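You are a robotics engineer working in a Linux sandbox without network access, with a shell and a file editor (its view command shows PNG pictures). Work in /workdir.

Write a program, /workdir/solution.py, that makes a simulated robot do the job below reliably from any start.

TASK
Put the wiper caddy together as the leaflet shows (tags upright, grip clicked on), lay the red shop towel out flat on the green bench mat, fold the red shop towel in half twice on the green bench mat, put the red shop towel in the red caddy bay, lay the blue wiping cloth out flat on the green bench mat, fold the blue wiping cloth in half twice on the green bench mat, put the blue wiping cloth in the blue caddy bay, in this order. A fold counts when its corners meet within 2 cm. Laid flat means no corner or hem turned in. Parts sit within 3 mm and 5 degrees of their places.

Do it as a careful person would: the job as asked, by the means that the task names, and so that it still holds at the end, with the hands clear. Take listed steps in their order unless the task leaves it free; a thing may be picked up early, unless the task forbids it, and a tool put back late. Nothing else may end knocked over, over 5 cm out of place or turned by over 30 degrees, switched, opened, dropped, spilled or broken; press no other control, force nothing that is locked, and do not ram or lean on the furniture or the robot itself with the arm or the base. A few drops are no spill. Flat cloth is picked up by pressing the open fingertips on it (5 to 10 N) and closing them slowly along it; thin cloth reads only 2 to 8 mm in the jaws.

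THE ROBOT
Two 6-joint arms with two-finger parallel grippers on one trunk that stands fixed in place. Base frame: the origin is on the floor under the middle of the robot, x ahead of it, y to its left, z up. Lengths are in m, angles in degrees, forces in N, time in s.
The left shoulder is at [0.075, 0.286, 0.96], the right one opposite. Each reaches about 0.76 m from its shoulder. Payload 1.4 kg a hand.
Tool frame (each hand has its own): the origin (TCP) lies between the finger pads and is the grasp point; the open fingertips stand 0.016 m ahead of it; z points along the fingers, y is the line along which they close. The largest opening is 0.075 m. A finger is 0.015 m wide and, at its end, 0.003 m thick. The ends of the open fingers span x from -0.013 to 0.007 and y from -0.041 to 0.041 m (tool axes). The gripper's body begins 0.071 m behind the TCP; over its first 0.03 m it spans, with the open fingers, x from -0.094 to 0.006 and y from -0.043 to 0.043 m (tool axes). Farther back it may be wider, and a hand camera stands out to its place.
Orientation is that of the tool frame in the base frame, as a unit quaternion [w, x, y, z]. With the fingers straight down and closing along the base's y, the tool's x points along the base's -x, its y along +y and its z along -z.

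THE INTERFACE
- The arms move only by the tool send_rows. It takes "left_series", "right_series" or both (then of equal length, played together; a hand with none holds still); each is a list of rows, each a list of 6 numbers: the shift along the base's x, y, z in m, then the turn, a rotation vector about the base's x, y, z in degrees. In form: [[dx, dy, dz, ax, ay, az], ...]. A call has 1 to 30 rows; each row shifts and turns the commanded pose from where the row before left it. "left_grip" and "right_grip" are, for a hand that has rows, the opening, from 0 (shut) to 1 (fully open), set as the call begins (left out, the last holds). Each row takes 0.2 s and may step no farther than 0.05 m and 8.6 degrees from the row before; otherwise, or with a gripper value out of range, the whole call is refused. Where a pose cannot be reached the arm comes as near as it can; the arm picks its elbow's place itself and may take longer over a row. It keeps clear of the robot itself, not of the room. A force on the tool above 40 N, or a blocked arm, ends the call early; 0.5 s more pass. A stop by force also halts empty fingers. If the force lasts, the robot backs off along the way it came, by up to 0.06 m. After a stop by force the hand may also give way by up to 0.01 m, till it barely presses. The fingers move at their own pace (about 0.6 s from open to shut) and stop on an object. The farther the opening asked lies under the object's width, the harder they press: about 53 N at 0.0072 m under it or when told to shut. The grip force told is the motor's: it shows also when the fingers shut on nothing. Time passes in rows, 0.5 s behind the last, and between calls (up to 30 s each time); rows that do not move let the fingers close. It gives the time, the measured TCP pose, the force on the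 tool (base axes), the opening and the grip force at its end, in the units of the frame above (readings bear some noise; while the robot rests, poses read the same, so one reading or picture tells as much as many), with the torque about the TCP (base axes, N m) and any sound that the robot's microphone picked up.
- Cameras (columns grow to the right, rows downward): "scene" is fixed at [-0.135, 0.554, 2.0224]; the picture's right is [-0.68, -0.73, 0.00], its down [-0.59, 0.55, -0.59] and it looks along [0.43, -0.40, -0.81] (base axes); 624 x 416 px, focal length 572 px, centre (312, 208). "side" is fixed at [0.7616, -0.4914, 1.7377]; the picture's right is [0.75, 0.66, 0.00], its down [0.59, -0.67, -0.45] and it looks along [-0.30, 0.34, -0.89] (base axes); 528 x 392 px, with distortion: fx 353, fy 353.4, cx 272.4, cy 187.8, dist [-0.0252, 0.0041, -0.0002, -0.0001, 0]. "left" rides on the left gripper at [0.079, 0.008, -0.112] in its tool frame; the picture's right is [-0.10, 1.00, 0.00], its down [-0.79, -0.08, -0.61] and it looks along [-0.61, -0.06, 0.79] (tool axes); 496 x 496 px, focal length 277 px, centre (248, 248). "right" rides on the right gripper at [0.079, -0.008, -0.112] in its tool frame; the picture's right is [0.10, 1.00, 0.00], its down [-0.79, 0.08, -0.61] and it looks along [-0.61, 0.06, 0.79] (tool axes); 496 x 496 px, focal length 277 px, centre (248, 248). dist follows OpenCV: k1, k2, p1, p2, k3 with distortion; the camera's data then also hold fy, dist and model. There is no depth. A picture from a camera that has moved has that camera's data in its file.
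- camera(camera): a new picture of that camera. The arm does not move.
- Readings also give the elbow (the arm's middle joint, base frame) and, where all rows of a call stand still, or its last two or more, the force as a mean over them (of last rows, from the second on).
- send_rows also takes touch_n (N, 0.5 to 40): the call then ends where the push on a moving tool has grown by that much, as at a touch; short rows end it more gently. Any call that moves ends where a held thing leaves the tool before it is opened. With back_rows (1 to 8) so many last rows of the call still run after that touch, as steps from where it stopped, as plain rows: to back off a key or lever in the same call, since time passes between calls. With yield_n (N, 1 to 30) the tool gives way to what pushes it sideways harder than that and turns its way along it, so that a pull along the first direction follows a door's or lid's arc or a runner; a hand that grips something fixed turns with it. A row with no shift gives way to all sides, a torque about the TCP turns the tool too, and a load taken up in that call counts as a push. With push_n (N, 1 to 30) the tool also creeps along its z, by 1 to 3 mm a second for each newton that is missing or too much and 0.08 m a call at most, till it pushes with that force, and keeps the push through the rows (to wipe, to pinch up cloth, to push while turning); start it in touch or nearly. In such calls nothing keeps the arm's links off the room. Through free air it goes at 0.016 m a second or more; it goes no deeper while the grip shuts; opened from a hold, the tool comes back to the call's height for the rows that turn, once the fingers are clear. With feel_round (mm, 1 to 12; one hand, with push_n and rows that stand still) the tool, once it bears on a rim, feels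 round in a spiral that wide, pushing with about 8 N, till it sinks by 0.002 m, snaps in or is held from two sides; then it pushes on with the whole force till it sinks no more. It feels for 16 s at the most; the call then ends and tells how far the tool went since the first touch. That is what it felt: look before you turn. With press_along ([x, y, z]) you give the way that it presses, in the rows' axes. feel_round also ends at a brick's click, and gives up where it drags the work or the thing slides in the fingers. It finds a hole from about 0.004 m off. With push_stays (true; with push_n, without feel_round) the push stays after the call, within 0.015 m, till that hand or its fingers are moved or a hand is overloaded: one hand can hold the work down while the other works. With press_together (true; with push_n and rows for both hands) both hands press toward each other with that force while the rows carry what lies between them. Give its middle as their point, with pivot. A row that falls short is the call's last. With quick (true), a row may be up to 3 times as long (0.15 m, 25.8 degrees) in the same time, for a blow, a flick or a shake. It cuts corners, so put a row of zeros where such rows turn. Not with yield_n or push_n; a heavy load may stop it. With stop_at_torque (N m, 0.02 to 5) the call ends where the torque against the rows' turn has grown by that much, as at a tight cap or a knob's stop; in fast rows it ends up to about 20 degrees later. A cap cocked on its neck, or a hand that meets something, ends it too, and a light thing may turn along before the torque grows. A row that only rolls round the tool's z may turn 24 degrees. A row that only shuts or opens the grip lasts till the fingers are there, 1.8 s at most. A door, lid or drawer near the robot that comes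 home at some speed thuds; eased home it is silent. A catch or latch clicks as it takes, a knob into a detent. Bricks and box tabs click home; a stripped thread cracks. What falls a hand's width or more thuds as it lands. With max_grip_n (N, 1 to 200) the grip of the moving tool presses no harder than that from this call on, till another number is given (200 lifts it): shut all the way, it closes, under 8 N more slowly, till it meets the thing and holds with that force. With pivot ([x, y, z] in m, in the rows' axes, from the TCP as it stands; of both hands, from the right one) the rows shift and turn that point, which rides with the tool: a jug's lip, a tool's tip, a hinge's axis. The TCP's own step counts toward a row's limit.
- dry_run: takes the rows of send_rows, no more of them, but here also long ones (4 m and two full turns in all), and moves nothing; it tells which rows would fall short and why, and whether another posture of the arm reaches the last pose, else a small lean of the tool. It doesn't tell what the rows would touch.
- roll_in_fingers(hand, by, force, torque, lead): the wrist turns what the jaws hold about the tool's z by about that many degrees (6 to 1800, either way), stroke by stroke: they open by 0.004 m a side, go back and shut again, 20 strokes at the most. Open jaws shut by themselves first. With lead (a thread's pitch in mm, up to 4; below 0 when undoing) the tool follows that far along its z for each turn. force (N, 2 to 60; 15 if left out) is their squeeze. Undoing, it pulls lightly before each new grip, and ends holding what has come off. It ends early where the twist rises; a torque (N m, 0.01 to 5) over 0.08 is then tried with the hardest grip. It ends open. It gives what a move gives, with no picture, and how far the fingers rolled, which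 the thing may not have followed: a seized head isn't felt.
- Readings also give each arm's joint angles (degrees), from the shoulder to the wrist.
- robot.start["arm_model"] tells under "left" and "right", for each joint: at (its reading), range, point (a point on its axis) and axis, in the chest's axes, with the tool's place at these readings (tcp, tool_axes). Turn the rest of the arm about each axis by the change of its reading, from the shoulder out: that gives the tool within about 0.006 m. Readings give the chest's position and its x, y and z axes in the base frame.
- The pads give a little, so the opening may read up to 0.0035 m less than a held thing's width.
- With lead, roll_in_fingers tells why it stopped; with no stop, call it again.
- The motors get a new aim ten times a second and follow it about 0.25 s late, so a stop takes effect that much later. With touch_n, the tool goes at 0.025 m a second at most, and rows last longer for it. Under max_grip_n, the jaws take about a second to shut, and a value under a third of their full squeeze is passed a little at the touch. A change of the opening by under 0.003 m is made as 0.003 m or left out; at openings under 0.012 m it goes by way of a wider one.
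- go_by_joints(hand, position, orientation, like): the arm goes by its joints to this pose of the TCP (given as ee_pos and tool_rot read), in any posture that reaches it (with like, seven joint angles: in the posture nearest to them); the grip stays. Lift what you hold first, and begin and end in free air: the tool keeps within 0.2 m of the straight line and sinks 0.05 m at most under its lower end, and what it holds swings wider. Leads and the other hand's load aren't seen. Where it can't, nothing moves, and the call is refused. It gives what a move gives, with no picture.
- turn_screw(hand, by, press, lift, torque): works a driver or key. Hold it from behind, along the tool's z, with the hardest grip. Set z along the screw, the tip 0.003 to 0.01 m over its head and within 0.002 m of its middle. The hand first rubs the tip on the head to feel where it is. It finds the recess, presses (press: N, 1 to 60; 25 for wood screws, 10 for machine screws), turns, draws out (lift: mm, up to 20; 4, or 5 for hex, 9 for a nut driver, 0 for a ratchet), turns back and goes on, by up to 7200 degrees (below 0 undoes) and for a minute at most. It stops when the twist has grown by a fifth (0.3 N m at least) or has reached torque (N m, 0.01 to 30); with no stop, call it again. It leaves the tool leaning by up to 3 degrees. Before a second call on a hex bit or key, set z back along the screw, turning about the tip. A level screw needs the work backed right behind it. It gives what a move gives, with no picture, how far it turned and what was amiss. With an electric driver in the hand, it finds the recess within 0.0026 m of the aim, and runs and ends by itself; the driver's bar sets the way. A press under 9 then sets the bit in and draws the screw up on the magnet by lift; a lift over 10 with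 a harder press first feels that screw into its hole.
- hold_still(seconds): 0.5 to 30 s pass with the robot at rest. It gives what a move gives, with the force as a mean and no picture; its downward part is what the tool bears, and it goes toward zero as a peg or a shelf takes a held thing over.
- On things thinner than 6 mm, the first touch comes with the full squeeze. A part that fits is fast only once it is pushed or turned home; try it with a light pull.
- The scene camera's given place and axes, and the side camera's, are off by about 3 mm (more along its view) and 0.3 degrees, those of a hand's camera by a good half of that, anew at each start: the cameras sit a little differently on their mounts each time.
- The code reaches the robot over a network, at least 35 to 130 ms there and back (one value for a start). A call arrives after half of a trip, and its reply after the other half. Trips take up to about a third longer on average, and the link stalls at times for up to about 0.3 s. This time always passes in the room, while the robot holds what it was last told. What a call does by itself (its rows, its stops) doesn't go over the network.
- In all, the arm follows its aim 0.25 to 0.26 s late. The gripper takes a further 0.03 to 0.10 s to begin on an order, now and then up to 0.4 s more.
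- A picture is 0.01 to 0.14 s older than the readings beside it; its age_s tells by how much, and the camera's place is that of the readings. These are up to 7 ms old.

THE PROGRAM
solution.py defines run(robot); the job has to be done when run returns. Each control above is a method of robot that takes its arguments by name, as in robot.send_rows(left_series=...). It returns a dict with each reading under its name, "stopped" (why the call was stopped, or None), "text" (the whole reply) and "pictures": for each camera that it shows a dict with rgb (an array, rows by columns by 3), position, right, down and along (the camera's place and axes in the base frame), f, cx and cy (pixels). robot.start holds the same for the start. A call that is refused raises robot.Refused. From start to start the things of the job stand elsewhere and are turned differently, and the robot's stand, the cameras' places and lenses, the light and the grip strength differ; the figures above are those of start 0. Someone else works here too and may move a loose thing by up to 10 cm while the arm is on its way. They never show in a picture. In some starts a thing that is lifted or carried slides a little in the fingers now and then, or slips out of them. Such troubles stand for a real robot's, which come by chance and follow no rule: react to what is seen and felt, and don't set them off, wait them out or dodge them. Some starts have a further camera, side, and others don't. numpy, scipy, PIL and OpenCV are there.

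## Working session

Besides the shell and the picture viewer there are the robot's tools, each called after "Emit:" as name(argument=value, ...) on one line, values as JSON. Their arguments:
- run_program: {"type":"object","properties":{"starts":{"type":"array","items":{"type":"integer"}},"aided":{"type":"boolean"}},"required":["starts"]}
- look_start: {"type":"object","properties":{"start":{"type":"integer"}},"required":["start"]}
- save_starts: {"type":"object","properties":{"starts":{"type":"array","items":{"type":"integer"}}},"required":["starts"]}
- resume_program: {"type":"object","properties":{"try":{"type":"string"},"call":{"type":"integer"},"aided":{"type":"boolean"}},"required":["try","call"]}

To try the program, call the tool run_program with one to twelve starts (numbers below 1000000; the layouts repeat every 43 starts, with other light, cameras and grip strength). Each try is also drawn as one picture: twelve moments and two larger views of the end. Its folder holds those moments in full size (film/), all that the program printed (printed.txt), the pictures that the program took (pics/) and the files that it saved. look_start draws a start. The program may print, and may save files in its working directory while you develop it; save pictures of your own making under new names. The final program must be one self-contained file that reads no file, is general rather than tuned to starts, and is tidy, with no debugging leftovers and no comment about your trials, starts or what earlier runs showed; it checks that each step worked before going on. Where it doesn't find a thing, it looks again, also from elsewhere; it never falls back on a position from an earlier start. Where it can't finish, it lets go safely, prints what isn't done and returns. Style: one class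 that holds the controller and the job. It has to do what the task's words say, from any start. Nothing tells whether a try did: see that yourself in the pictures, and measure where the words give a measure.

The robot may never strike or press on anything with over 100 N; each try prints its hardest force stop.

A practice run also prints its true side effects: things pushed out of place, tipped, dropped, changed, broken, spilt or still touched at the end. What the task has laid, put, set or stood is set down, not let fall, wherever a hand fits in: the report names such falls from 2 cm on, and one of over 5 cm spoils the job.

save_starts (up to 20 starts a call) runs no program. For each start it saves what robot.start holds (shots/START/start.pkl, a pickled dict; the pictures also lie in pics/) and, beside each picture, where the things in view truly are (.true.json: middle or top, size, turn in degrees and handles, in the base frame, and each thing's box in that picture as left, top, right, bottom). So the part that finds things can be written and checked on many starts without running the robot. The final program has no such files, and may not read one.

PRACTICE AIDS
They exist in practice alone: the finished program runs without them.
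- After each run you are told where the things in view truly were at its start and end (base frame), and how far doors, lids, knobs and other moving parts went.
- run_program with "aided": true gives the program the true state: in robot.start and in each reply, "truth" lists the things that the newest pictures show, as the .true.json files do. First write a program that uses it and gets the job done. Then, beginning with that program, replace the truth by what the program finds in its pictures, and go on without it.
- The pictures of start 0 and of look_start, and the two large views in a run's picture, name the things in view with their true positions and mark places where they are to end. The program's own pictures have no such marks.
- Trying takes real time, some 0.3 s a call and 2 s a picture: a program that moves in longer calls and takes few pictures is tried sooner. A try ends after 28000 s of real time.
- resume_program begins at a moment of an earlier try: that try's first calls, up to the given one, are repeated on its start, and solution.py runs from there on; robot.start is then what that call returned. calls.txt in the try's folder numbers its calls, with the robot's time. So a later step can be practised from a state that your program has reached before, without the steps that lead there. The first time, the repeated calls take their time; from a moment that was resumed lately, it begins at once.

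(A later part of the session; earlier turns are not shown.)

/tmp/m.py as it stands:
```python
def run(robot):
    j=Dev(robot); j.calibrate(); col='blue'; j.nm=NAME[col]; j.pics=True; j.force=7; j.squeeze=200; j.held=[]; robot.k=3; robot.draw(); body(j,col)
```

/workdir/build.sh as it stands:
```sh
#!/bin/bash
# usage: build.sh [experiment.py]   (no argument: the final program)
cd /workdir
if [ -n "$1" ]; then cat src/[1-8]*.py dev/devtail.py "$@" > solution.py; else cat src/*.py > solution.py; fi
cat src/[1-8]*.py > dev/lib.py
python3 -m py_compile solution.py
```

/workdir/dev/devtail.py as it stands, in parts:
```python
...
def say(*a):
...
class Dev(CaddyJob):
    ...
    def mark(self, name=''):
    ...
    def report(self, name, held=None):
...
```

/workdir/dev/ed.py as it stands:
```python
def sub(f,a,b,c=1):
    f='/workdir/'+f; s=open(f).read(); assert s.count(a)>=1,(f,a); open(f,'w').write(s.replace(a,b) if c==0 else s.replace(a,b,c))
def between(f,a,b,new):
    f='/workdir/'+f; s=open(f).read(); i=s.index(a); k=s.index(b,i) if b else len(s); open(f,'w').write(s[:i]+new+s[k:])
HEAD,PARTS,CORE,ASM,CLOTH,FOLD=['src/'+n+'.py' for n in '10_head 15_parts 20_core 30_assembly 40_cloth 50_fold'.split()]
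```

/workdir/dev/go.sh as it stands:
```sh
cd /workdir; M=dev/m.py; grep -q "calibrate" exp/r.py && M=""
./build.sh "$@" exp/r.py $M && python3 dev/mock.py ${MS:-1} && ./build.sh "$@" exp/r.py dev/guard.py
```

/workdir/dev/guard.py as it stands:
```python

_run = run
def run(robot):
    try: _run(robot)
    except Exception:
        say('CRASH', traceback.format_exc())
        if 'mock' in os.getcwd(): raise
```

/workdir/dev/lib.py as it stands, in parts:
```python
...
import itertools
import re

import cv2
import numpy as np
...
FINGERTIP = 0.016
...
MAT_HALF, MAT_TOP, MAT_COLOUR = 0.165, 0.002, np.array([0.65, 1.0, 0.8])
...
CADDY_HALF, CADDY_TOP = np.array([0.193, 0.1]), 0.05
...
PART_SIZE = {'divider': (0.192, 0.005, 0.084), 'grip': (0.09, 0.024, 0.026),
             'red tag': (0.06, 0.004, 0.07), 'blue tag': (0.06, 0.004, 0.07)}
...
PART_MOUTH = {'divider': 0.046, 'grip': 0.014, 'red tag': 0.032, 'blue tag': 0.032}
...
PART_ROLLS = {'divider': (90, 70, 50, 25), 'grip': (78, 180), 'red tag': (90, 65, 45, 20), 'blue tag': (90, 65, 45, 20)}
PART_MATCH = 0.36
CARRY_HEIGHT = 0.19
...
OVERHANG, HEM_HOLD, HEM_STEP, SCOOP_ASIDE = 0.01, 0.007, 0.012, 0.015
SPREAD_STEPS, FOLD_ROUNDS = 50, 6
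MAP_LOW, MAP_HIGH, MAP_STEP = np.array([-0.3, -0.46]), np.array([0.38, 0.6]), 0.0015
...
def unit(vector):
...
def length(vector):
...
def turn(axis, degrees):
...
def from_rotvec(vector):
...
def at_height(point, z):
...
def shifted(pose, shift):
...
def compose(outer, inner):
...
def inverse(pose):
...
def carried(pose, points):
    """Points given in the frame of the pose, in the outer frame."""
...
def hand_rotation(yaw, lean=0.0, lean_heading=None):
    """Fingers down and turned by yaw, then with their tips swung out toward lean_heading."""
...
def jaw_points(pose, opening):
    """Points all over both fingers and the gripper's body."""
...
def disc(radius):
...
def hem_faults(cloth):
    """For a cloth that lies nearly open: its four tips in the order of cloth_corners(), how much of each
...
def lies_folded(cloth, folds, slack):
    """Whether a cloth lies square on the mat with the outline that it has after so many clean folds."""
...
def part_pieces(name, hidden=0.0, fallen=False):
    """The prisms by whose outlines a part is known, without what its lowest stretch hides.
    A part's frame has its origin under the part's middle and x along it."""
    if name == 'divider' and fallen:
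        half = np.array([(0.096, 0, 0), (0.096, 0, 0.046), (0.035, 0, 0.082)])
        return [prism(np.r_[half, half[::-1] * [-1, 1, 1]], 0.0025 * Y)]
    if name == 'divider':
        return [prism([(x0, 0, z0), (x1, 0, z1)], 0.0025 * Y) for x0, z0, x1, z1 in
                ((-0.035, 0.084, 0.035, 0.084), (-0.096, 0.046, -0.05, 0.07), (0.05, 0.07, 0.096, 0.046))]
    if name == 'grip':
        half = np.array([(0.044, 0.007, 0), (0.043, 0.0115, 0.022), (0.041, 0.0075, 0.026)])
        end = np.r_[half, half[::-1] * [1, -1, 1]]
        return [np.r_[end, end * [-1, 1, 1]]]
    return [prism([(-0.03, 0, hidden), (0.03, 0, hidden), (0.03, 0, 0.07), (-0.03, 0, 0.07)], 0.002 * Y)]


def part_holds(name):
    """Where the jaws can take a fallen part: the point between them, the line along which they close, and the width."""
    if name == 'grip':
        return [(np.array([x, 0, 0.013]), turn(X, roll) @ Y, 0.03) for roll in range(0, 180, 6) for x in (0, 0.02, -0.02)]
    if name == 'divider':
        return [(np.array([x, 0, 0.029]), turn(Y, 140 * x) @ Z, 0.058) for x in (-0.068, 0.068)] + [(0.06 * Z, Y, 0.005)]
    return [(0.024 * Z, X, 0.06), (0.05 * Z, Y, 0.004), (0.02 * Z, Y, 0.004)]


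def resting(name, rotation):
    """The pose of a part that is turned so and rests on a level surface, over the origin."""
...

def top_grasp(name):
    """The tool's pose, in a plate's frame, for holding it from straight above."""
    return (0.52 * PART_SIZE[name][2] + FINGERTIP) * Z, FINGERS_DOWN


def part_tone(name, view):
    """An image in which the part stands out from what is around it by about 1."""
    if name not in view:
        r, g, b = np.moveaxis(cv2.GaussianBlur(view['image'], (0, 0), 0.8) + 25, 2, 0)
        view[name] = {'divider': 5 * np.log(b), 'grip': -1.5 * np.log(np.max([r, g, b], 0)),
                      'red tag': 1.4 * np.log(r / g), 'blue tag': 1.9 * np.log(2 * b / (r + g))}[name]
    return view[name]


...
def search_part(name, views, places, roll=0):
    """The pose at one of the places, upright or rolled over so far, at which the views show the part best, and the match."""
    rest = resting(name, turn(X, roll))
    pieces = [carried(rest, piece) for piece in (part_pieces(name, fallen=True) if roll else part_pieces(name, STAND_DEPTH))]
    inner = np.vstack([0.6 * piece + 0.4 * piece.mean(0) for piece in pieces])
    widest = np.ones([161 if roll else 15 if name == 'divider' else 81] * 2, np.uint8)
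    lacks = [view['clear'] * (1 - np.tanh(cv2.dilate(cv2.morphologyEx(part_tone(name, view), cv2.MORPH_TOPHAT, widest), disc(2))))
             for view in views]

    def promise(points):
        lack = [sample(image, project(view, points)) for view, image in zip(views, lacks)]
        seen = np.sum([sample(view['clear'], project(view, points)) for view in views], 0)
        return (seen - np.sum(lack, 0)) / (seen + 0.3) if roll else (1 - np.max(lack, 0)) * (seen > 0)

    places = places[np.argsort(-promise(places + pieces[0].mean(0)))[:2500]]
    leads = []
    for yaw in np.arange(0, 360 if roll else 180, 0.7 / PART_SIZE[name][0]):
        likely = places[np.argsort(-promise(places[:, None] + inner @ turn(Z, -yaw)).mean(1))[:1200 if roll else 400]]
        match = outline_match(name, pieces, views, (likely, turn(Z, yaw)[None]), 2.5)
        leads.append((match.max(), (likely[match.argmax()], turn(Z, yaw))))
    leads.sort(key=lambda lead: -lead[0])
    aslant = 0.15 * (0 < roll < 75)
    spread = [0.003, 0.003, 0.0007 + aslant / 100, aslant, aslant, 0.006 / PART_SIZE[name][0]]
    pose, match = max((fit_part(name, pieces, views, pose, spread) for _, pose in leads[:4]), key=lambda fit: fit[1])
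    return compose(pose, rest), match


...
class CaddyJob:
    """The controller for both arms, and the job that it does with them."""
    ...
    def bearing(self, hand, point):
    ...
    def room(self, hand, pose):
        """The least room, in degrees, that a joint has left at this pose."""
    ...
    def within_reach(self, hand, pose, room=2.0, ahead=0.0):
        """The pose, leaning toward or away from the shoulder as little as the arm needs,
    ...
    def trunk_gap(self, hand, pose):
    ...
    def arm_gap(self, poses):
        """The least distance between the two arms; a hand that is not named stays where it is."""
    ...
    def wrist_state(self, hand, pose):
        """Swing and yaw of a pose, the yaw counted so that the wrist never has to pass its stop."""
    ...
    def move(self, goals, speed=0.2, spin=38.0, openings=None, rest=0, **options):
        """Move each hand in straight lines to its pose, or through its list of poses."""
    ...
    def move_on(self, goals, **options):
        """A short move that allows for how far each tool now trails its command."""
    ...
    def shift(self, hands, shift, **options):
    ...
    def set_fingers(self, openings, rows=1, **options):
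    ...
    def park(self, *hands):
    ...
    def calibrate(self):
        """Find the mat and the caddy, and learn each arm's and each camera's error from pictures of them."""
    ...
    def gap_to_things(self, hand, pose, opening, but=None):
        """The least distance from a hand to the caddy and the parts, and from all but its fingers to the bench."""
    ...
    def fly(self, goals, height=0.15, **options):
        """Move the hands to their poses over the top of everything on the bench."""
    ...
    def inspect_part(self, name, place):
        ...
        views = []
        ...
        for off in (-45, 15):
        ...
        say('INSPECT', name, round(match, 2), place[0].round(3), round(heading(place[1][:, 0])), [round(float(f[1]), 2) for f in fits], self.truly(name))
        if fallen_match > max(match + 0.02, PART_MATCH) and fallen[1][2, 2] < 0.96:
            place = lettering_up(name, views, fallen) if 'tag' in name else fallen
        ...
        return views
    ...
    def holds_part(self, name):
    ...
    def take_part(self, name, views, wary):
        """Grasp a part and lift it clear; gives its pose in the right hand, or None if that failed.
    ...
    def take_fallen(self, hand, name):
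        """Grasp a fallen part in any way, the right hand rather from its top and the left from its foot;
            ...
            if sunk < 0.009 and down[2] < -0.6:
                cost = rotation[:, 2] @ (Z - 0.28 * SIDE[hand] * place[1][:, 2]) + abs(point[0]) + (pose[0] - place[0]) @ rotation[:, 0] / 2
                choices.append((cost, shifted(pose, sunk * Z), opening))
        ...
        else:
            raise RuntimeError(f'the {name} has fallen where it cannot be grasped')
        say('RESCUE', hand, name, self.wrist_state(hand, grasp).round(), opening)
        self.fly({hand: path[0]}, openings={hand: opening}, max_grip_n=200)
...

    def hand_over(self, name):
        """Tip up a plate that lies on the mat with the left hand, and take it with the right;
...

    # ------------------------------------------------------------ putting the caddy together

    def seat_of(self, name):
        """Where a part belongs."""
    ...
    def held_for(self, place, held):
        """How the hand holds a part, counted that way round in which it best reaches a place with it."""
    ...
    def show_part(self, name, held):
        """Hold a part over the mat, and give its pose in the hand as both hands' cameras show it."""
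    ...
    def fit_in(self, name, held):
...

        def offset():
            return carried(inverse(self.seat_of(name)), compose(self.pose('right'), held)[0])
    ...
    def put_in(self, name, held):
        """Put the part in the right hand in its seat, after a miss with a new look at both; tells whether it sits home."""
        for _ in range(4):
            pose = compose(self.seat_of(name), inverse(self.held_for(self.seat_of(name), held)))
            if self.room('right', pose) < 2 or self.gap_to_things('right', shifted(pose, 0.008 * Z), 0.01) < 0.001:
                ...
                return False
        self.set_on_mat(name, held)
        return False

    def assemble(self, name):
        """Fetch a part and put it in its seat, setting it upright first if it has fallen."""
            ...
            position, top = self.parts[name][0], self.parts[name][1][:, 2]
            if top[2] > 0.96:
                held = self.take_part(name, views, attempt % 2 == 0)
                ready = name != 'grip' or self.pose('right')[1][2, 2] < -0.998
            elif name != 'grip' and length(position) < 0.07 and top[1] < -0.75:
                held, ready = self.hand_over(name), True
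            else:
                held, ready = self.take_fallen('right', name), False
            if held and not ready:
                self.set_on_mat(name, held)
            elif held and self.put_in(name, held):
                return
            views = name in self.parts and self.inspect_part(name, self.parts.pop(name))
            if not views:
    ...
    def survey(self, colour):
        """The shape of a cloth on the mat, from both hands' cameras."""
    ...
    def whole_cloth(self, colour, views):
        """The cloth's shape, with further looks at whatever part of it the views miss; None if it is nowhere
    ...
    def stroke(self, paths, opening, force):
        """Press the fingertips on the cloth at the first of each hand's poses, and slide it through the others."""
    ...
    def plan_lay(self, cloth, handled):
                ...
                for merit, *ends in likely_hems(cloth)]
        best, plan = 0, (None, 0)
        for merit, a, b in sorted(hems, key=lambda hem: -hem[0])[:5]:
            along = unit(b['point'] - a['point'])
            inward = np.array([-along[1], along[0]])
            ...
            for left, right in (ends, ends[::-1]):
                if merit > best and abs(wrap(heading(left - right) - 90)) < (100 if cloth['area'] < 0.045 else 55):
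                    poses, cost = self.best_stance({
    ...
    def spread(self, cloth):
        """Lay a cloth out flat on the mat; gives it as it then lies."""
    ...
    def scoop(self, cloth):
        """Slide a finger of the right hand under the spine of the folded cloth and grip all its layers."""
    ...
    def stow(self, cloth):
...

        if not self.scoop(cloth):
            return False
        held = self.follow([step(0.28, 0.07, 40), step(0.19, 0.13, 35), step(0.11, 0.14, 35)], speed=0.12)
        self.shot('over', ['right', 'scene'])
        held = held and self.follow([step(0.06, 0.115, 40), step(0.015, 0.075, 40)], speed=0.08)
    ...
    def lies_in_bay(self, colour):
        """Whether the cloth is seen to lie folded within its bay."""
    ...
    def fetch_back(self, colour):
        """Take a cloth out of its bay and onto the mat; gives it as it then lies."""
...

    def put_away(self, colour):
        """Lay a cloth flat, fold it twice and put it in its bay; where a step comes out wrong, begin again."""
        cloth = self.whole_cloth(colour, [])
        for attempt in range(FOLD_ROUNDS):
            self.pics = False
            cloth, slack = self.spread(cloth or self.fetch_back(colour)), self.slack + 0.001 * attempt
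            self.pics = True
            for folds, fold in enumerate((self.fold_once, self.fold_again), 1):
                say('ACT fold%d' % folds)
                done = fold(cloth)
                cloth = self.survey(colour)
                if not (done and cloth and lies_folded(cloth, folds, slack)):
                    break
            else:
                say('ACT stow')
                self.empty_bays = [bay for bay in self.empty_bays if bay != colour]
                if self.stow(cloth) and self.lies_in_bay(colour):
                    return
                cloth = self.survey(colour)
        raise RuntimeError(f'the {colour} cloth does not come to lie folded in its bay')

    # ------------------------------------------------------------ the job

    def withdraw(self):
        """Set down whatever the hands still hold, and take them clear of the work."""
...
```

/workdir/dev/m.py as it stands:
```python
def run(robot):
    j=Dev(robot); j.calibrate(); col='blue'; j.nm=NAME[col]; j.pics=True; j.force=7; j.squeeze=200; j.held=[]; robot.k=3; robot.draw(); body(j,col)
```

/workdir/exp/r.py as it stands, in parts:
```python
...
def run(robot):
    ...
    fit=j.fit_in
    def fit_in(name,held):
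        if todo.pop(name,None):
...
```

```bash
cd /workdir; cp -r src bak/src_047; cp exp/r.py exp/drop047.py; cat > /tmp/e.py <<'E'
from ed import *
sub(PARTS,"for roll in range(0, 180, 6) for x in (0, 0.02, -0.02)]","for roll in range(0, 180, 6) for x in (0.031, -0.031)]")
between(PARTS,"def top_grasp","def part_tone",'''def top_grasp(name, lean=0):
    """The tool's pose, in a part's frame, for holding it from above."""
    rotation = hand_rotation(0, lean)
    return max(PART_SIZE[name][2] - 0.034, 0.005) * Z - FINGERTIP * rotation[:, 2], rotation


''')
sub(PARTS,"""    lacks = [view['clear'] * (1 - np.tanh(cv2.dilate(cv2.morphologyEx(part_tone(name, view), cv2.MORPH_TOPHAT, widest), disc(2))))
             for view in views]
""","""    peaks = [cv2.dilate(cv2.morphologyEx(part_tone(name, view), cv2.MORPH_TOPHAT, widest), disc(2)) for view in views]
    lacks = [view['clear'] * (1 - np.tanh(peak / (5 if roll and name == 'divider' else 1))) for view, peak in zip(views, peaks)]
""")
sub(ASM,"if fallen_match > max(match + 0.02, PART_MATCH) and","if fallen_match > max(match + 0.02, PART_MATCH + 0.18 * (name == 'divider')) and")
sub(ASM,"""+ abs(point[0]) + (pose[0] - place[0]) @ rotation[:, 0] / 2""","""+ (pose[0] - place[0]) @ rotation[:, 0] / 2""")
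sub(ASM,"""            raise RuntimeError(f'the {name} has fallen where it cannot be grasped')
""","""            return self.slide_clear(name)
""")
between(ASM,"    def hand_over","    # ------------------------------------------------------------ putting the caddy",'''    def slide_clear(self, name):
        """Set the right fingertips on a fallen part, and slide it toward the middle of the mat, or of the bay that it lies in."""
        middle = carried(self.parts[name], PART_SIZE[name][2] / 2 * Z)
        within = carried(inverse(self.caddy), middle)
        goal = carried(self.caddy, np.sign(within[0]) * 0.09 * X) if np.all(abs(within[:2]) < CADDY_HALF) else -0.03 * Y
        way = (goal - middle) * [1, 1, 0]
        points = [middle + 0.008 * unit(way), middle + (0.008 + min(length(way), 0.06)) * unit(way)]
        for lean, off in sorted(itertools.product(range(-20, 61, 10), range(-105, 106, 15)), key=lambda c: abs(c[0]) + abs(c[1]) / 4):
            rotation = hand_rotation(self.bearing('right', middle) + off, lean)
            path = [(point + PART_SIZE[name][1] / 2 * Z - FINGERTIP * rotation[:, 2], rotation) for point in points]
            if all(self.room('right', pose) > 3 and self.gap_to_things('right', pose, 0, name) > 0.002 for pose in path):
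                say('SLIDE', name, lean, off, way.round(3))
                self.fly({'right': shifted(path[0], 0.1 * Z)})
                self.stroke({'right': path}, 0.0, 3.0)
                self.parts[name] = shifted(self.parts[name], 0.7 * (points[1] - points[0]))
                return None
        raise RuntimeError(f'the {name} has fallen where it cannot be reached')

    def hand_over(self, name):
        """Tip up a part that lies on the mat with the left hand, and take it with the right;
        gives its pose in that hand, or None if that failed."""
        self.park('right')
        held = self.take_fallen('left', name)
        if not held:
            self.park('left')
            return None
        place = np.array([-0.02, 0.02, {'divider': 0.008, 'grip': 0.06}.get(name, 0.04)]), turn(X, 40 if name == 'grip' else 50)
        poses = [compose(place, inverse(compose(held, (np.zeros(3), turn(Z, way))))) for way in (0, 180)]
        pose = min(poses, key=lambda pose: pose[1][2, 2])
        self.move({'left': pose}, speed=0.04, spin=18)
        self.report(name)
        if self.opening('left') > 0.012:
            grasp = shifted(compose(place, top_grasp(name)), self.pose('left')[0] - pose[0] + 0.06 * PART_SIZE[name][2] * place[1][:, 2])
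            self.fly({'right': shifted(grasp, -0.05 * grasp[1][:, 2])}, openings={'right': PART_SIZE[name][1] + 0.028})
            self.move({'right': grasp}, speed=0.05)
            say('HANDOVER', self.arm_gap({}), self.wrist_state('left', pose).round()); self.report(name)
            self.set_fingers({'right': 0.0})
        self.set_fingers({'left': self.opening('left') + 0.016})
        self.shift(['left'], -0.06 * pose[1][:, 2], speed=0.08)
        self.park('left')
        return self.show_part(name, inverse(top_grasp(name))) if self.holds_part(name) else None

    def set_on_mat(self, name, held, roll):
        """Set the part in the right hand down on the mat with its top rolled so far toward the right,
        or as nearly so as the hand can."""
        opening = self.opening('right')
        choices = itertools.product(range(-130, 131, 5), range(-90, 91, 10), (0, 180))
        for off, yaw, way in sorted(choices, key=lambda choice: 20 * abs(choice[0]) + abs(choice[1])):
            rotation = turn(Z, yaw) @ turn(X, roll + off) @ turn(Z, way)
            place = shifted(resting(name, rotation), np.array([0, -0.03, MAT_TOP]))
            pose = compose(place, inverse(held))
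            if pose[1][2, 2] < -0.3 and self.room('right', pose) > 3 and self.trunk_gap('right', pose) > 0.02:
                pose = shifted(pose, max(0, MAT_TOP - jaw_points(pose, opening)[:, 2].min()) * Z)
                if self.gap_to_things('right', pose, opening) > 0.002:
                    break
        say('SETDOWN', name, off, yaw, self.wrist_state('right', pose).round())
        self.fly({'right': shifted(pose, 0.012 * Z)})
        if self.opening('right') > 0.001:
            self.move_on({'right': shifted(pose, -0.002 * Z)}, speed=0.03)
            self.report(name)
            self.set_fingers({'right': opening + 0.014})
            self.shift(['right'], -0.04 * pose[1][:, 2], speed=0.08)
            self.parts[name] = place

    def take_anew(self, name, held):
        """Stand the plate in the right hand on the mat and slide the loosened fingers round to a hold
        with which it can be seated; gives its new pose in the hand."""
        lean = next((lean for lean in range(0, 31, 6) if self.can_seat(name, inverse(top_grasp(name, lean - 4)))), 36)
        place = np.array([0.04, -0.07, MAT_TOP]), np.eye(3)
        pose = compose(place, inverse(self.held_for(place, held)))
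        self.fly({'right': shifted(pose, 0.012 * Z)}, CARRY_HEIGHT)
        if self.holds_part(name):
            self.move_on({'right': shifted(pose, -0.001 * Z)}, speed=0.03)
            place = at_height(compose(self.pose('right'), held)[0], MAT_TOP), place[1]
            self.set_fingers({'right': PART_SIZE[name][1] + 0.006})
            self.move({'right': compose(place, top_grasp(name, lean))}, speed=0.04, spin=25)
            held = compose(inverse(self.pose('right')), place)
            self.set_fingers({'right': 0.0})
            say('ANEW', lean); self.report(name, held)
        return held

''')
between(ASM,"    def fit_in","        def offset",'''    def seating_pose(self, name, held, along, aside, height, rise=0.0):
        """The tool's pose with the part it holds so far from its seat, and one end of the part higher by rise."""
        seat, corner, tilt = self.seat_of(name), PART_SIZE[name][0] / 2 * X, from_rotvec(rise / PART_SIZE[name][0] * Y)
        return compose(compose(seat, (corner + [along, aside, height] - tilt @ corner, tilt)), inverse(held))

    def can_seat(self, name, held):
        """Whether the arm has the reach, and the hand the room, to seat a part that is held so."""
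        tool = partial(self.seating_pose, name, self.held_for(self.seat_of(name), held), 0, 0)
        above, inside = tool(PART_MOUTH[name] + 0.005, 0.012 * (name != 'grip')), tool(PART_MOUTH[name] - 0.014)
        return (self.room('right', above) > 1 and self.gap_to_things('right', inside, 0.01) > 0.001
                and (name != 'grip' or inside[1][2, 2] < -0.99))

    def fit_in(self, name, held):
        """Carry the part in the right hand to its seat and put it in; tells whether it went in."""
        held = self.held_for(self.seat_of(name), held)
        tool, mouth = partial(self.seating_pose, name, held), PART_MOUTH[name]

''')
between(ASM,"            pose = compose(self.seat_of(name), inverse(self.held_for(self.seat_of(name), held)))","                if name == 'grip':\n                    break","            if not self.can_seat(name, held):\n")
sub(ASM,"""        self.set_on_mat(name, held)
        return False""","""        self.set_on_mat(name, held, 0 if name == 'grip' else 90)
        return False""")
between(ASM,"            if top[2] > 0.96:","            views = name in self.parts",'''            if top[2] > 0.96:
                held, ready = self.take_part(name, views, attempt % 2 == 0), True
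            elif length(position) < 0.09 and top[1] < -0.75:
                held, ready = self.hand_over(name), True
            else:
                held, ready = self.take_fallen('right', name), False
            if held and not ready:
                self.set_on_mat(name, held, PART_ROLLS[name][0])
            elif held and self.put_in(name, held):
                return
''')
sub(HEAD,"import re\n","import re\nfrom functools import partial\n")
E
cd dev; PYTHONPATH=. python3 /tmp/e.py; cd ..; grep -h "GRASP grip" runs/047_*/dev.txt | sort | uniq -c | sort -rn | head -20; cat dev/devtail.py | head -120
```

```text
     11 GRASP grip 0 0 0 0 0.021 0 0.039
      8 GRASP grip 0 0 0 0 0.021 180 0.039
      1 GRASP grip 8 0 0 0 0.021 0 0.039
      1 GRASP grip 44 -4 0 0 0.016 180 0.039
      1 GRASP grip 40 16 0 0 0.01 180 0.039
      1 GRASP grip 40 -20 0 0 0.01 0 0.039
      1 GRASP grip 32 0 0 0 0.016 0 0.039
      1 GRASP grip 28 -4 0 0.015 0.016 180 0.039
      1 GRASP grip 28 -12 0 0 0.016 0 0.039
      1 GRASP grip 20 0 0 0 0.021 0 0.039
      1 GRASP grip 12 4 0 0 0.016 180 0.039
      1 GRASP grip 0 20 0 0 0.01 180 0.039
      1 GRASP grip 0 -20 0 0 0.01 0 0.039
      1 GRASP grip -20 8 0 0 0.016 180 0.039
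      1 GRASP grip -12 12 0 0 0.016 180 0.039

# ======================= development harness (not part of the final program)
import sys, pickle, time, os, traceback, builtins
sys.path.insert(0, '/workdir/dev')
from logbot import Log
np.set_printoptions(precision=4, suppress=True, linewidth=200)
cv2.setNumThreads(1)
def say(*a):
    with open('dev.txt', 'a') as f: builtins.print(*a, file=f)
class Dev(CaddyJob):
    def __init__(self, robot):
        self.robot = Log(robot); self.reading = robot.start
        if 'right' in robot.start['pictures'] and 'left' in robot.start['pictures']: super().__init__(self.robot)
        self.t0 = time.time(); os.makedirs('st', exist_ok=True)
    def state(self): return {k: v for k, v in self.__dict__.items() if k not in ('robot', 'reading', 't0', 'overview')}
    def mark(self, name=''):
        pickle.dump(self.state(), open('st/%04d.pkl' % self.robot.n, 'wb')); say('### MARK', name, 'call', self.robot.n, 'real %.0f' % (time.time() - self.t0), 'sim', self.reading.get('time'))
    def restore(self, run, call):
        self.__dict__.update(pickle.load(open('/workdir/runs/%s/st/%04d.pkl' % (run, call), 'rb'))); self.robot.n = call; self.overview = []; self.__dict__.setdefault('parts', {}); self.__dict__.setdefault('leaflet', (np.array([0.25,0,0.0]), turn(Y,30))); self.__dict__.setdefault('gains', {n: np.ones(3, np.float32) for n in ('left','right','scene','side')})
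    def send(self, paths, openings=None, **options):
        t = time.time(); goal = {h: p[-1] for h, p in paths.items()}; ok = super().send(paths, openings, **options); r = self.reading
        who = [f.name for f in traceback.extract_stack()[:-1] if f.name not in ('send', 'move', 'shift', 'set_fingers')][-1]
        say(self.robot.n, who, '%dr %.0fs t=%.0f' % (len(next(iter(paths.values()))), time.time() - t, r['time']), *['| %s %s e%s F%s op %.1f/%.0f' % (h[0], (self.pose(h)[0] * 1000).round(1).tolist(), ((self.read_pose(h)[0] - goal[h][0]) * 1000).round(1).tolist(), r[h + '_ft_force'], r[h + '_opening'] * 1000, r[h + '_grip_force']) for h in paths], options or '', '' if ok else 'STOP %s' % r['stopped'])
        extra = [l for l in r['text'].split('\n') if not l.startswith(('time', 'left_', 'right_', 'chest', 'left joints', 'right joints', 'stops so far'))]
        if extra: say('    >>', extra)
        return ok
    def picture(self, name):
        view = super().picture(name); view['n'] = self.robot.n; self.keep(view); return view
    def keep(self, view):
        with open('views.pkl', 'ab') as f: pickle.dump(dict({k: v for k, v in view.items() if not (isinstance(v, np.ndarray) and v.size > 1000)}, gain=self.gains[view['name']], bench=self.bench, caddy=self.caddy, truth=dict(self.robot.truth), hands={h: (self.pose(h), self.opening(h)) for h in HANDS}), f)
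    def look(self, hand):
        before = self.pose(hand); view = super().look(hand); self.keep(view)
        say(self.robot.n, 'look', hand, 'support', view['support'], 'innov', ((view['tool'][0] - before[0]) * 1000).round(1), np.degrees(to_rotvec(view['tool'][1] @ before[1].T)).round(2), '' if not self.caddy else 'caddy %s %.2f' % ((self.caddy[0][:2] * 1000).round(1), heading(self.caddy[1][:, 0])))
        return view
    def true(self, name, key='centre'):
        return np.array(self.robot.truth[name][key]) - np.array(self.robot.truth['green bench mat']['top']) + MAT_TOP * Z
    def report(self, name, held=None):
        self.picture('right')
        t = self.robot.truth; n = {'grip': 'carry grip'}.get(name, name); o = ''
        if 'wiper caddy' in t:
            c = t['wiper caddy']; R = turn(Z, c['yaw'] + 90); p = R.T @ (np.array(t[n]['centre']) - c['centre']) + [0, 0.004, 0.025 - PART_SIZE[name][2] / 2] - PART_SEAT[name][0]
            o = 'true %s yaw %.0f tilt %s caddy %s' % ((turn(Z, -PART_SEAT[name][1]) @ p * 1000).round(0), wrap(t[n].get('yaw', 0) - c['yaw'] - 90 - PART_SEAT[name][1], 180), t[n].get('tilt'), (self.true('wiper caddy')[:2] * 1000 - [40, -301]).round())
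        if held:
            b = compose(inverse(self.seat_of(name)), compose(self.pose('right'), held)); o += ' belief %s %s' % ((b[0] * 1000).round(1), np.degrees(to_rotvec(b[1])).round(1))
        say('REPORT', self.robot.n, name, o)
NAME = {'red': 'red shop towel', 'blue': 'blue wiping cloth'}
def _plan(self, P): pickle.dump((self.seen_n, P), open('plans.pkl', 'ab'))
def _shot(self, t, cams=('left',)):
    if not self.pics: return
    for h in cams: self.picture(h)
    self.corners(t)
def _corners(self, t):
    c = self.true(self.nm, 'own_corners'); say('HANG', t, (c*1000).round().astype(int).tolist(), np.sort(length(c[:, None] - c[None])[np.triu_indices(4, 1)] * 1000).round())
def _whole(self, colour, views):
    n0 = self.robot.n; cloth = CaddyJob.whole_cloth(self, colour, views); self.nm = NAME[colour]; self.seen_n = self.robot.n
    if cloth:
        cloth['ns'] = [v['n'] for v in views]; pickle.dump((self.robot.n, cloth), open('cloths.pkl', 'ab'))
        try: f = [np.round(x * 1000).astype(int).tolist() for x in (rectangle_faults(cloth, 0, 0) if cloth['area'] < 0.045 else hem_faults(cloth)[1:])]
        except Exception as e: f = repr(e)
        say('TOP', self.robot.n, colour, '%.4f' % cloth['area'], self.robot.truth.get(self.nm, {}).get('lies_open'), f, 't=%.0f' % self.reading['time'])
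        if self.nm in self.robot.truth: self.corners('top')
        self.mark('seen')
    return cloth
Dev.plan, Dev.shot, Dev.corners, Dev.whole_cloth = _plan, _shot, _corners, _whole
Dev.pics = False; Dev.seen_n = 0; Dev.random = np.random.default_rng(0); Dev.H = 0.014; Dev.sweep = 0.014; Dev.tilt = 7; Dev.fol = 0.028
Dev.deep = 0.017
Dev.wanted = 0.012; Dev.taut = 0.003; Dev.slack = 0.004; Dev.sweep = 0.045; Dev.spans = (0.075, 0.0); Dev.back = 0.055; Dev.empty_bays = ['red', 'blue']
def _truly(self, name):
    n = {'grip': 'carry grip'}.get(name, name); t = self.robot.truth.get(n)
    return t and 'true %s yaw %s tilt %s' % (self.true(n).round(3), t.get('yaw'), t.get('tilt'))
Dev.truly = _truly
```

```bash
cd /workdir; cat > /tmp/e.py <<'E'
from ed import *
sub(PARTS,"for roll in range(0, 180, 6) for x","for roll in range(18, 163, 6) for x")
sub(ASM,"(name != 'grip' or inside[1][2, 2] < -0.99)","(name != 'grip' or held[1][2, 2] < -0.993)")
sub(FOLD,"        best, plan = 0, (None, 0)\n","        best, plan = 0, (None, 0)\n        swing = 100 if cloth['area'] < 0.045 or hem_faults(cloth)[2][1::2].min() > 0.015 else 55\n")
sub(FOLD,"< (100 if cloth['area'] < 0.045 else 55):","< swing:")
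between(FOLD,"    def put_away",None,'''    def put_away(self, colour):
        """Lay a cloth flat, fold it twice and put it in its bay. A step that leaves the cloth as it was
        is tried once more; where one comes out wrong, the cloth is laid flat again."""
        cloth, folds, tries, misses = self.whole_cloth(colour, []), 0, 0, 0
        while misses < FOLD_MISSES:
            if folds == 0:
                self.pics = False
                cloth = self.spread(cloth or self.fetch_back(colour))
                self.pics = True
            say('ACT', ('fold1', 'fold2', 'stow')[folds])
            done = (self.fold_once, self.fold_again, self.stow)[folds](cloth)
            if done and folds == 2 and self.lies_in_bay(colour):
                return
            cloth, slack = self.survey(colour), self.slack + 0.0007 * misses
            if done and folds < 2 and cloth and lies_folded(cloth, folds + 1, slack):
                folds, tries = folds + 1, 0
            elif tries == 0 and cloth and lies_folded(cloth, folds, slack):
                tries, misses = 1, misses + 1
            else:
                folds, tries, misses = 0, 0, misses + 1
        raise RuntimeError(f'the {colour} cloth does not come to lie folded in its bay')
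''')
sub(FOLD,"""        if not self.scoop(cloth):
            return False
""","""        if not self.scoop(cloth):
            return False
        self.empty_bays = [bay for bay in self.empty_bays if bay != cloth['colour']]
""")
sub(HEAD,"SPREAD_STEPS, FOLD_ROUNDS = 50, 6","SPREAD_STEPS, FOLD_MISSES = 50, 9")
E
cd dev; PYTHONPATH=. python3 /tmp/e.py; cd ..; cat > exp/r.py <<'E'
class Late(BaseException): pass
def run(robot):
    say('WALL',time.time())
    j=Dev(robot); j.calibrate(); j.mark('cal'); mock='mock' in os.getcwd()
    s=int(os.getcwd().split('start')[-1]); rng=np.random.default_rng(s+1)
    todo={('divider','grip','red tag')[s%3]:True}
    fit=j.fit_in
    def fit_in(name,held):
        if todo.pop(name,None):
            p=[(0.0,-0.08),(0.12,-0.3),(-0.05,-0.3),(-0.08,-0.05)][rng.integers(4)]
            if name=='divider': p=[(0.0,-0.05),(0.1,-0.1)][s%2]
            if name=='red tag': p=[(0.135,-0.32),(0.2,-0.17)][s%2]
            j.fly({'right':j.within_reach('right',(at_height(p,0.17),turn(X,rng.uniform(-35,35))@hand_rotation(rng.uniform(-40,70))),3)},0.19)
            j.set_fingers({'right':0.05},rows=3); say('DROP',name,p); j.report(name)
            return False
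        if j.reading['time']>380: raise Late
        return fit(name,held)
    Dev.fit_in=lambda self,n,h: fit_in(n,h)
    ins=j.inspect_part
    def inspect(n,p):
        if j.reading['time']>330: raise Late
        return ins(n,p)
    Dev.inspect_part=lambda self,n,p: inspect(n,p)
    if mock:
        for n in PART_SIZE:
            P=shifted(resting(n,turn(Z,130)@turn(X,PART_ROLLS[n][0])),np.array([0.1,-0.05,0.002])); j.parts[n]=P; j.slide_clear(n)
            t=time.time(); h=j.take_fallen('right',n); j.reading['right_opening']=0.03; j.set_on_mat(n,h,PART_ROLLS[n][0]); say(time.time()-t)
            o=CaddyJob.opening; Dev.opening=lambda self,h: 0.06 if h=='left' else PART_SIZE[n][1]
            h=j.hand_over(n); n=='grip' or j.take_anew(n,h); j.put_in(n,h); Dev.opening=o
            j.parts={}
        j.withdraw()
    try:
        for n in (['divider'],['divider','grip'],['red tag','blue tag'])[s%3]+['blue tag']*(s%3<2):
            try: j.assemble(n); say('DONE',n,j.reading['time']); j.report(n)
            except RuntimeError as e:
                say('ERR',e); j.mark('err')
                if mock: break
    except Late: say('LATE')
    j.withdraw()
E
bash dev/go.sh 2>&1 | tail -5; ls -d /tmp/*mock* runs/*mock* dev/*mock* 2>/dev/null
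```

```text
                                ~~~~~~^^^^^
  File "/workdir/solution.py", line 2139, in fit_in
    if j.reading['time']>380: raise Late
                              ^^^^^^^^^^
solution.Late
/tmp/mock
dev/mock.py
```

```bash
cd /workdir; sed -i "s/if j.reading\['time'\]>380:/if j.reading['time']>380 and not mock:/; s/if j.reading\['time'\]>330:/if j.reading['time']>330 and not mock:/" exp/r.py; bash dev/go.sh 2>&1 | tail -5; grep -E "SLIDE|ANEW|HANDOVER|SETDOWN|RESCUE|ERR" /tmp/mock/dev.txt | head -40
```

```text
ok sim 573 real 182grep: /tmp/mock/dev.txt: No such file or directory
```

```bash
cd /workdir; f=$(find /tmp/mock -name dev.txt -mmin -10); grep -E "SLIDE|ANEW|HANDOVER|SETDOWN|RESCUE|ERR" $f | head -40
```

```text
SLIDE divider 10 0 [-0.099  0.02  -0.   ]
RESCUE right divider [ -4.  -3.   0. -60.] 0.075
SETDOWN divider 0 -10 [  2.   5.  -0. 160.]
RESCUE left divider [ -2.  -5.   0. -20.] 0.075
HANDOVER 0.033973945915316994 [-40.  -5.   0.  -8.]
ANEW 0
SLIDE grip 10 0 [-0.098  0.022 -0.   ]
RESCUE right grip [ -4.   5.   0. 130.] 0.047
SETDOWN grip 0 0 [ 6. -0.  0.  0.]
RESCUE left grip [-18.  -0.   0.   0.] 0.047
HANDOVER -0.0021846276254855017 [-55.   0.   0.  -0.]
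SETDOWN grip 0 0 [ 0. -0.  0.  0.]
SLIDE red tag 10 0 [-0.1   0.02 -0.  ]
RESCUE right red tag [ 3. -4.  0. 40.] 0.075
SETDOWN red tag 0 10 [ -5.  -1.   0. -80.]
RESCUE left red tag [-15.  -3.   0. -80.] 0.075
HANDOVER 0.0009634579358881665 [-55.   0.   0. -90.]
ANEW 0
SLIDE blue tag 10 0 [-0.1   0.02 -0.  ]
RESCUE right blue tag [ 3. -4.  0. 40.] 0.075
SETDOWN blue tag 0 10 [ -5.  -1.   0. -80.]
RESCUE left blue tag [-15.  -3.   0. -80.] 0.075
HANDOVER 0.0009634579358881665 [-55.   0.   0. -90.]
ANEW 30
ANEW 30
ERR the divider is not to be found
```

Emit:
run_program(starts=[141,150,143,146], aided=true)

```text
start 141: the program ran to its end; ended at 357 s after 143 calls; force stops 0; side effects: none; picture: runs/048_start141/film.png
truly, at the start (base frame, m): divider middle [0.31, -0.51, 0.788], turned -6.0 degrees; red tag middle [0.479, -0.507, 0.781], turned 5.0 degrees; blue tag middle [0.67, -0.414, 0.781], turned 12.0 degrees; carry grip middle [0.565, -0.155, 0.754], turned 166.0 degrees; red shop towel middle [0.29, 0.32, 0.761], its own corners [[0.331, 0.339, 0.741], [0.385, 0.285, 0.752], [0.196, 0.32, 0.742], [0.237, 0.397, 0.747]], 28% lying open; green bench mat top [0.375, -0.05, 0.742], turned -90.0 degrees; red caddy bay top [0.318, -0.355, 0.744], turned -90.0 degrees; blue wiping cloth middle [0.504, 0.309, 0.76], its own corners [[0.419, 0.313, 0.741], [0.452, 0.236, 0.741], [0.481, 0.221, 0.743], [0.548, 0.42, 0.741]], 22% lying open; blue caddy bay top [0.512, -0.355, 0.744], turned -90.0 degrees; divider stand middle [0.31, -0.51, 0.753], turned -6.0 degrees; wiper caddy middle [0.415, -0.351, 0.765], turned -90.0 degrees; first tag stand middle [0.479, -0.507, 0.753], turned 5.0 degrees
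truly, at the end (base frame, m): divider middle [0.379, -0.132, 0.744], turned 7.0 degrees; red tag middle [0.479, -0.507, 0.781], turned 5.0 degrees; blue tag middle [0.67, -0.414, 0.781], turned 12.0 degrees; carry grip middle [0.565, -0.154, 0.754], turned 168.0 degrees; red shop towel middle [0.29, 0.32, 0.761], its own corners [[0.331, 0.339, 0.741], [0.385, 0.285, 0.752], [0.196, 0.32, 0.742], [0.237, 0.397, 0.747]], 28% lying open; green bench mat top [0.375, -0.05, 0.742], turned -90.0 degrees; red caddy bay top [0.318, -0.355, 0.744], turned -90.0 degrees; blue wiping cloth middle [0.504, 0.309, 0.76], its own corners [[0.419, 0.313, 0.741], [0.452, 0.236, 0.741], [0.481, 0.221, 0.743], [0.548, 0.42, 0.741]], 22% lying open; blue caddy bay top [0.512, -0.355, 0.744], turned -90.0 degrees; divider stand middle [0.31, -0.509, 0.753], turned -6.0 degrees; wiper caddy middle [0.415, -0.351, 0.765], turned -90.0 degrees; first tag stand middle [0.479, -0.507, 0.753], turned 5.0 degrees; orange lead middle [0.43, 0.725, 0.743]

start 150: the program ran to its end; ended at 418 s after 176 calls; force stops 2, the hardest at 45 N; side effects: none; picture: runs/048_start150/film.png
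truly, at the start (base frame, m): divider middle [0.361, -0.483, 0.788], turned 2.0 degrees; red tag middle [0.528, -0.46, 0.781], turned 3.0 degrees; blue tag middle [0.497, -0.539, 0.781], turned 24.0 degrees; carry grip middle [0.667, -0.129, 0.753], turned 82.0 degrees; red shop towel middle [0.335, 0.342, 0.76], its own corners [[0.377, 0.363, 0.741], [0.421, 0.295, 0.749], [0.246, 0.35, 0.741], [0.299, 0.415, 0.741]], 29% lying open; green bench mat top [0.425, 0.0, 0.742], turned -90.0 degrees; red caddy bay top [0.368, -0.305, 0.744], turned -90.0 degrees; blue wiping cloth middle [0.563, 0.36, 0.765], its own corners [[0.504, 0.358, 0.741], [0.537, 0.272, 0.748], [0.594, 0.306, 0.741], [0.555, 0.475, 0.741]], 19% lying open; blue caddy bay top [0.562, -0.305, 0.744], turned -90.0 degrees; divider stand middle [0.361, -0.483, 0.753], turned 2.0 degrees; second tag stand middle [0.497, -0.539, 0.753], turned 24.0 degrees; wiper caddy middle [0.465, -0.301, 0.765], turned -90.0 degrees; first tag stand middle [0.528, -0.46, 0.753], turned 3.0 degrees
truly, at the end (base frame, m): divider middle [0.418, -0.077, 0.784], turned -146.0 degrees; red tag middle [0.528, -0.46, 0.781], turned 3.0 degrees; blue tag middle [0.497, -0.539, 0.781], turned 24.0 degrees; carry grip middle [0.667, -0.129, 0.753], turned 82.0 degrees; red shop towel middle [0.335, 0.342, 0.76], its own corners [[0.377, 0.363, 0.741], [0.421, 0.295, 0.749], [0.246, 0.35, 0.741], [0.299, 0.415, 0.741]], 29% lying open; green bench mat top [0.425, 0.0, 0.742], turned -90.0 degrees; red caddy bay top [0.368, -0.305, 0.744], turned -90.0 degrees; blue wiping cloth middle [0.563, 0.36, 0.765], its own corners [[0.504, 0.358, 0.741], [0.537, 0.272, 0.748], [0.594, 0.306, 0.741], [0.555, 0.475, 0.741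]], 19% lying open; blue caddy bay top [0.562, -0.305, 0.744], turned -90.0 degrees; divider stand middle [0.36, -0.48, 0.753], turned 2.0 degrees; wiper caddy middle [0.465, -0.301, 0.765], turned -90.0 degrees; second tag stand middle [0.497, -0.539, 0.753], turned 24.0 degrees; first tag stand middle [0.528, -0.46, 0.753], turned 3.0 degrees

start 143: the program ran to its end; ended at 344 s after 203 calls; force stops 0; side effects: none; picture: runs/048_start143/film.png
truly, at the start (base frame, m): divider middle [0.361, -0.467, 0.788], turned 13.0 degrees; red tag middle [0.522, -0.456, 0.781], turned 11.0 degrees; blue tag middle [0.618, -0.507, 0.781], turned 32.0 degrees; carry grip middle [0.62, -0.082, 0.753], turned -92.0 degrees; red shop towel middle [0.349, 0.325, 0.758], its own corners [[0.38, 0.355, 0.741], [0.425, 0.322, 0.771], [0.268, 0.285, 0.741], [0.272, 0.383, 0.741]], 28% lying open; green bench mat top [0.425, 0.0, 0.742], turned -90.0 degrees; red caddy bay top [0.368, -0.305, 0.744], turned -90.0 degrees; blue wiping cloth middle [0.629, 0.34, 0.76], its own corners [[0.548, 0.323, 0.741], [0.607, 0.247, 0.743], [0.596, 0.247, 0.754], [0.646, 0.466, 0.741]], 24% lying open; blue caddy bay top [0.562, -0.305, 0.744], turned -90.0 degrees; divider stand middle [0.361, -0.467, 0.753], turned 13.0 degrees; first tag stand middle [0.522, -0.456, 0.753], turned 11.0 degrees; wiper caddy middle [0.465, -0.301, 0.765], turned -90.0 degrees; second tag stand middle [0.618, -0.507, 0.753], turned 32.0 degrees
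truly, at the end (base frame, m): divider middle [0.361, -0.467, 0.788], turned 13.0 degrees; red tag middle [0.62, -0.082, 0.742], turned 0.0 degrees; blue tag middle [0.565, -0.202, 0.779], turned 0.0 degrees; carry grip middle [0.525, -0.056, 0.753], turned -97.0 degrees; red shop towel middle [0.349, 0.325, 0.758], its own corners [[0.38, 0.355, 0.741], [0.425, 0.322, 0.771], [0.268, 0.285, 0.741], [0.272, 0.383, 0.741]], 28% lying open; green bench mat top [0.425, 0.0, 0.742], turned -90.0 degrees; red caddy bay top [0.368, -0.305, 0.744], turned -90.0 degrees; blue wiping cloth middle [0.629, 0.34, 0.76], its own corners [[0.548, 0.323, 0.741], [0.607, 0.247, 0.743], [0.596, 0.247, 0.754], [0.646, 0.466, 0.741]], 24% lying open; blue caddy bay top [0.562, -0.305, 0.744], turned -90.0 degrees; divider stand middle [0.361, -0.467, 0.753], turned 13.0 degrees; wiper caddy middle [0.465, -0.301, 0.765], turned -90.0 degrees; first tag stand middle [0.522, -0.454, 0.753], turned 12.0 degrees; second tag stand middle [0.616, -0.505, 0.753], turned 31.0 degrees

start 146: the program ran to its end; ended at 264 s after 155 calls; force stops 0; side effects: none; picture: runs/048_start146/film.png
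truly, at the start (base frame, m): divider middle [0.376, -0.501, 0.788], turned -17.0 degrees; red tag middle [0.531, -0.478, 0.781], turned 6.0 degrees; blue tag middle [0.7, -0.463, 0.781], turned 10.0 degrees; carry grip middle [0.645, -0.106, 0.753], turned -87.0 degrees; red shop towel middle [0.342, 0.254, 0.758], its own corners [[0.38, 0.272, 0.741], [0.436, 0.223, 0.749], [0.245, 0.226, 0.741], [0.275, 0.318, 0.744]], 26% lying open; green bench mat top [0.425, 0.0, 0.742], turned -90.0 degrees; red caddy bay top [0.368, -0.305, 0.744], turned -90.0 degrees; blue wiping cloth middle [0.619, 0.35, 0.759], its own corners [[0.548, 0.334, 0.741], [0.597, 0.254, 0.741], [0.64, 0.32, 0.79], [0.618, 0.489, 0.741]], 27% lying open; blue caddy bay top [0.562, -0.305, 0.744], turned -90.0 degrees; divider stand middle [0.376, -0.501, 0.753], turned -17.0 degrees; wiper caddy middle [0.465, -0.301, 0.765], turned -90.0 degrees; first tag stand middle [0.531, -0.478, 0.753], turned 6.0 degrees
truly, at the end (base frame, m): divider middle [0.376, -0.501, 0.788], turned -17.0 degrees; red tag middle [0.365, -0.203, 0.779], turned 0.0 degrees; blue tag middle [0.565, -0.203, 0.779], turned 0.0 degrees; carry grip middle [0.645, -0.106, 0.753], turned -87.0 degrees; red shop towel middle [0.342, 0.254, 0.758], its own corners [[0.38, 0.272, 0.741], [0.436, 0.223, 0.749], [0.245, 0.226, 0.741], [0.275, 0.318, 0.744]], 26% lying open; green bench mat top [0.425, 0.0, 0.742], turned -90.0 degrees; red caddy bay top [0.368, -0.305, 0.744], turned -90.0 degrees; blue wiping cloth middle [0.619, 0.35, 0.759], its own corners [[0.548, 0.334, 0.741], [0.597, 0.254, 0.741], [0.64, 0.32, 0.79], [0.618, 0.489, 0.741]], 27% lying open; blue caddy bay top [0.562, -0.305, 0.744], turned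 -90.0 degrees; divider stand middle [0.376, -0.501, 0.753], turned -17.0 degrees; wiper caddy middle [0.465, -0.301, 0.765], turned -90.0 degrees; first tag stand middle [0.531, -0.478, 0.753], turned 6.0 degrees
```

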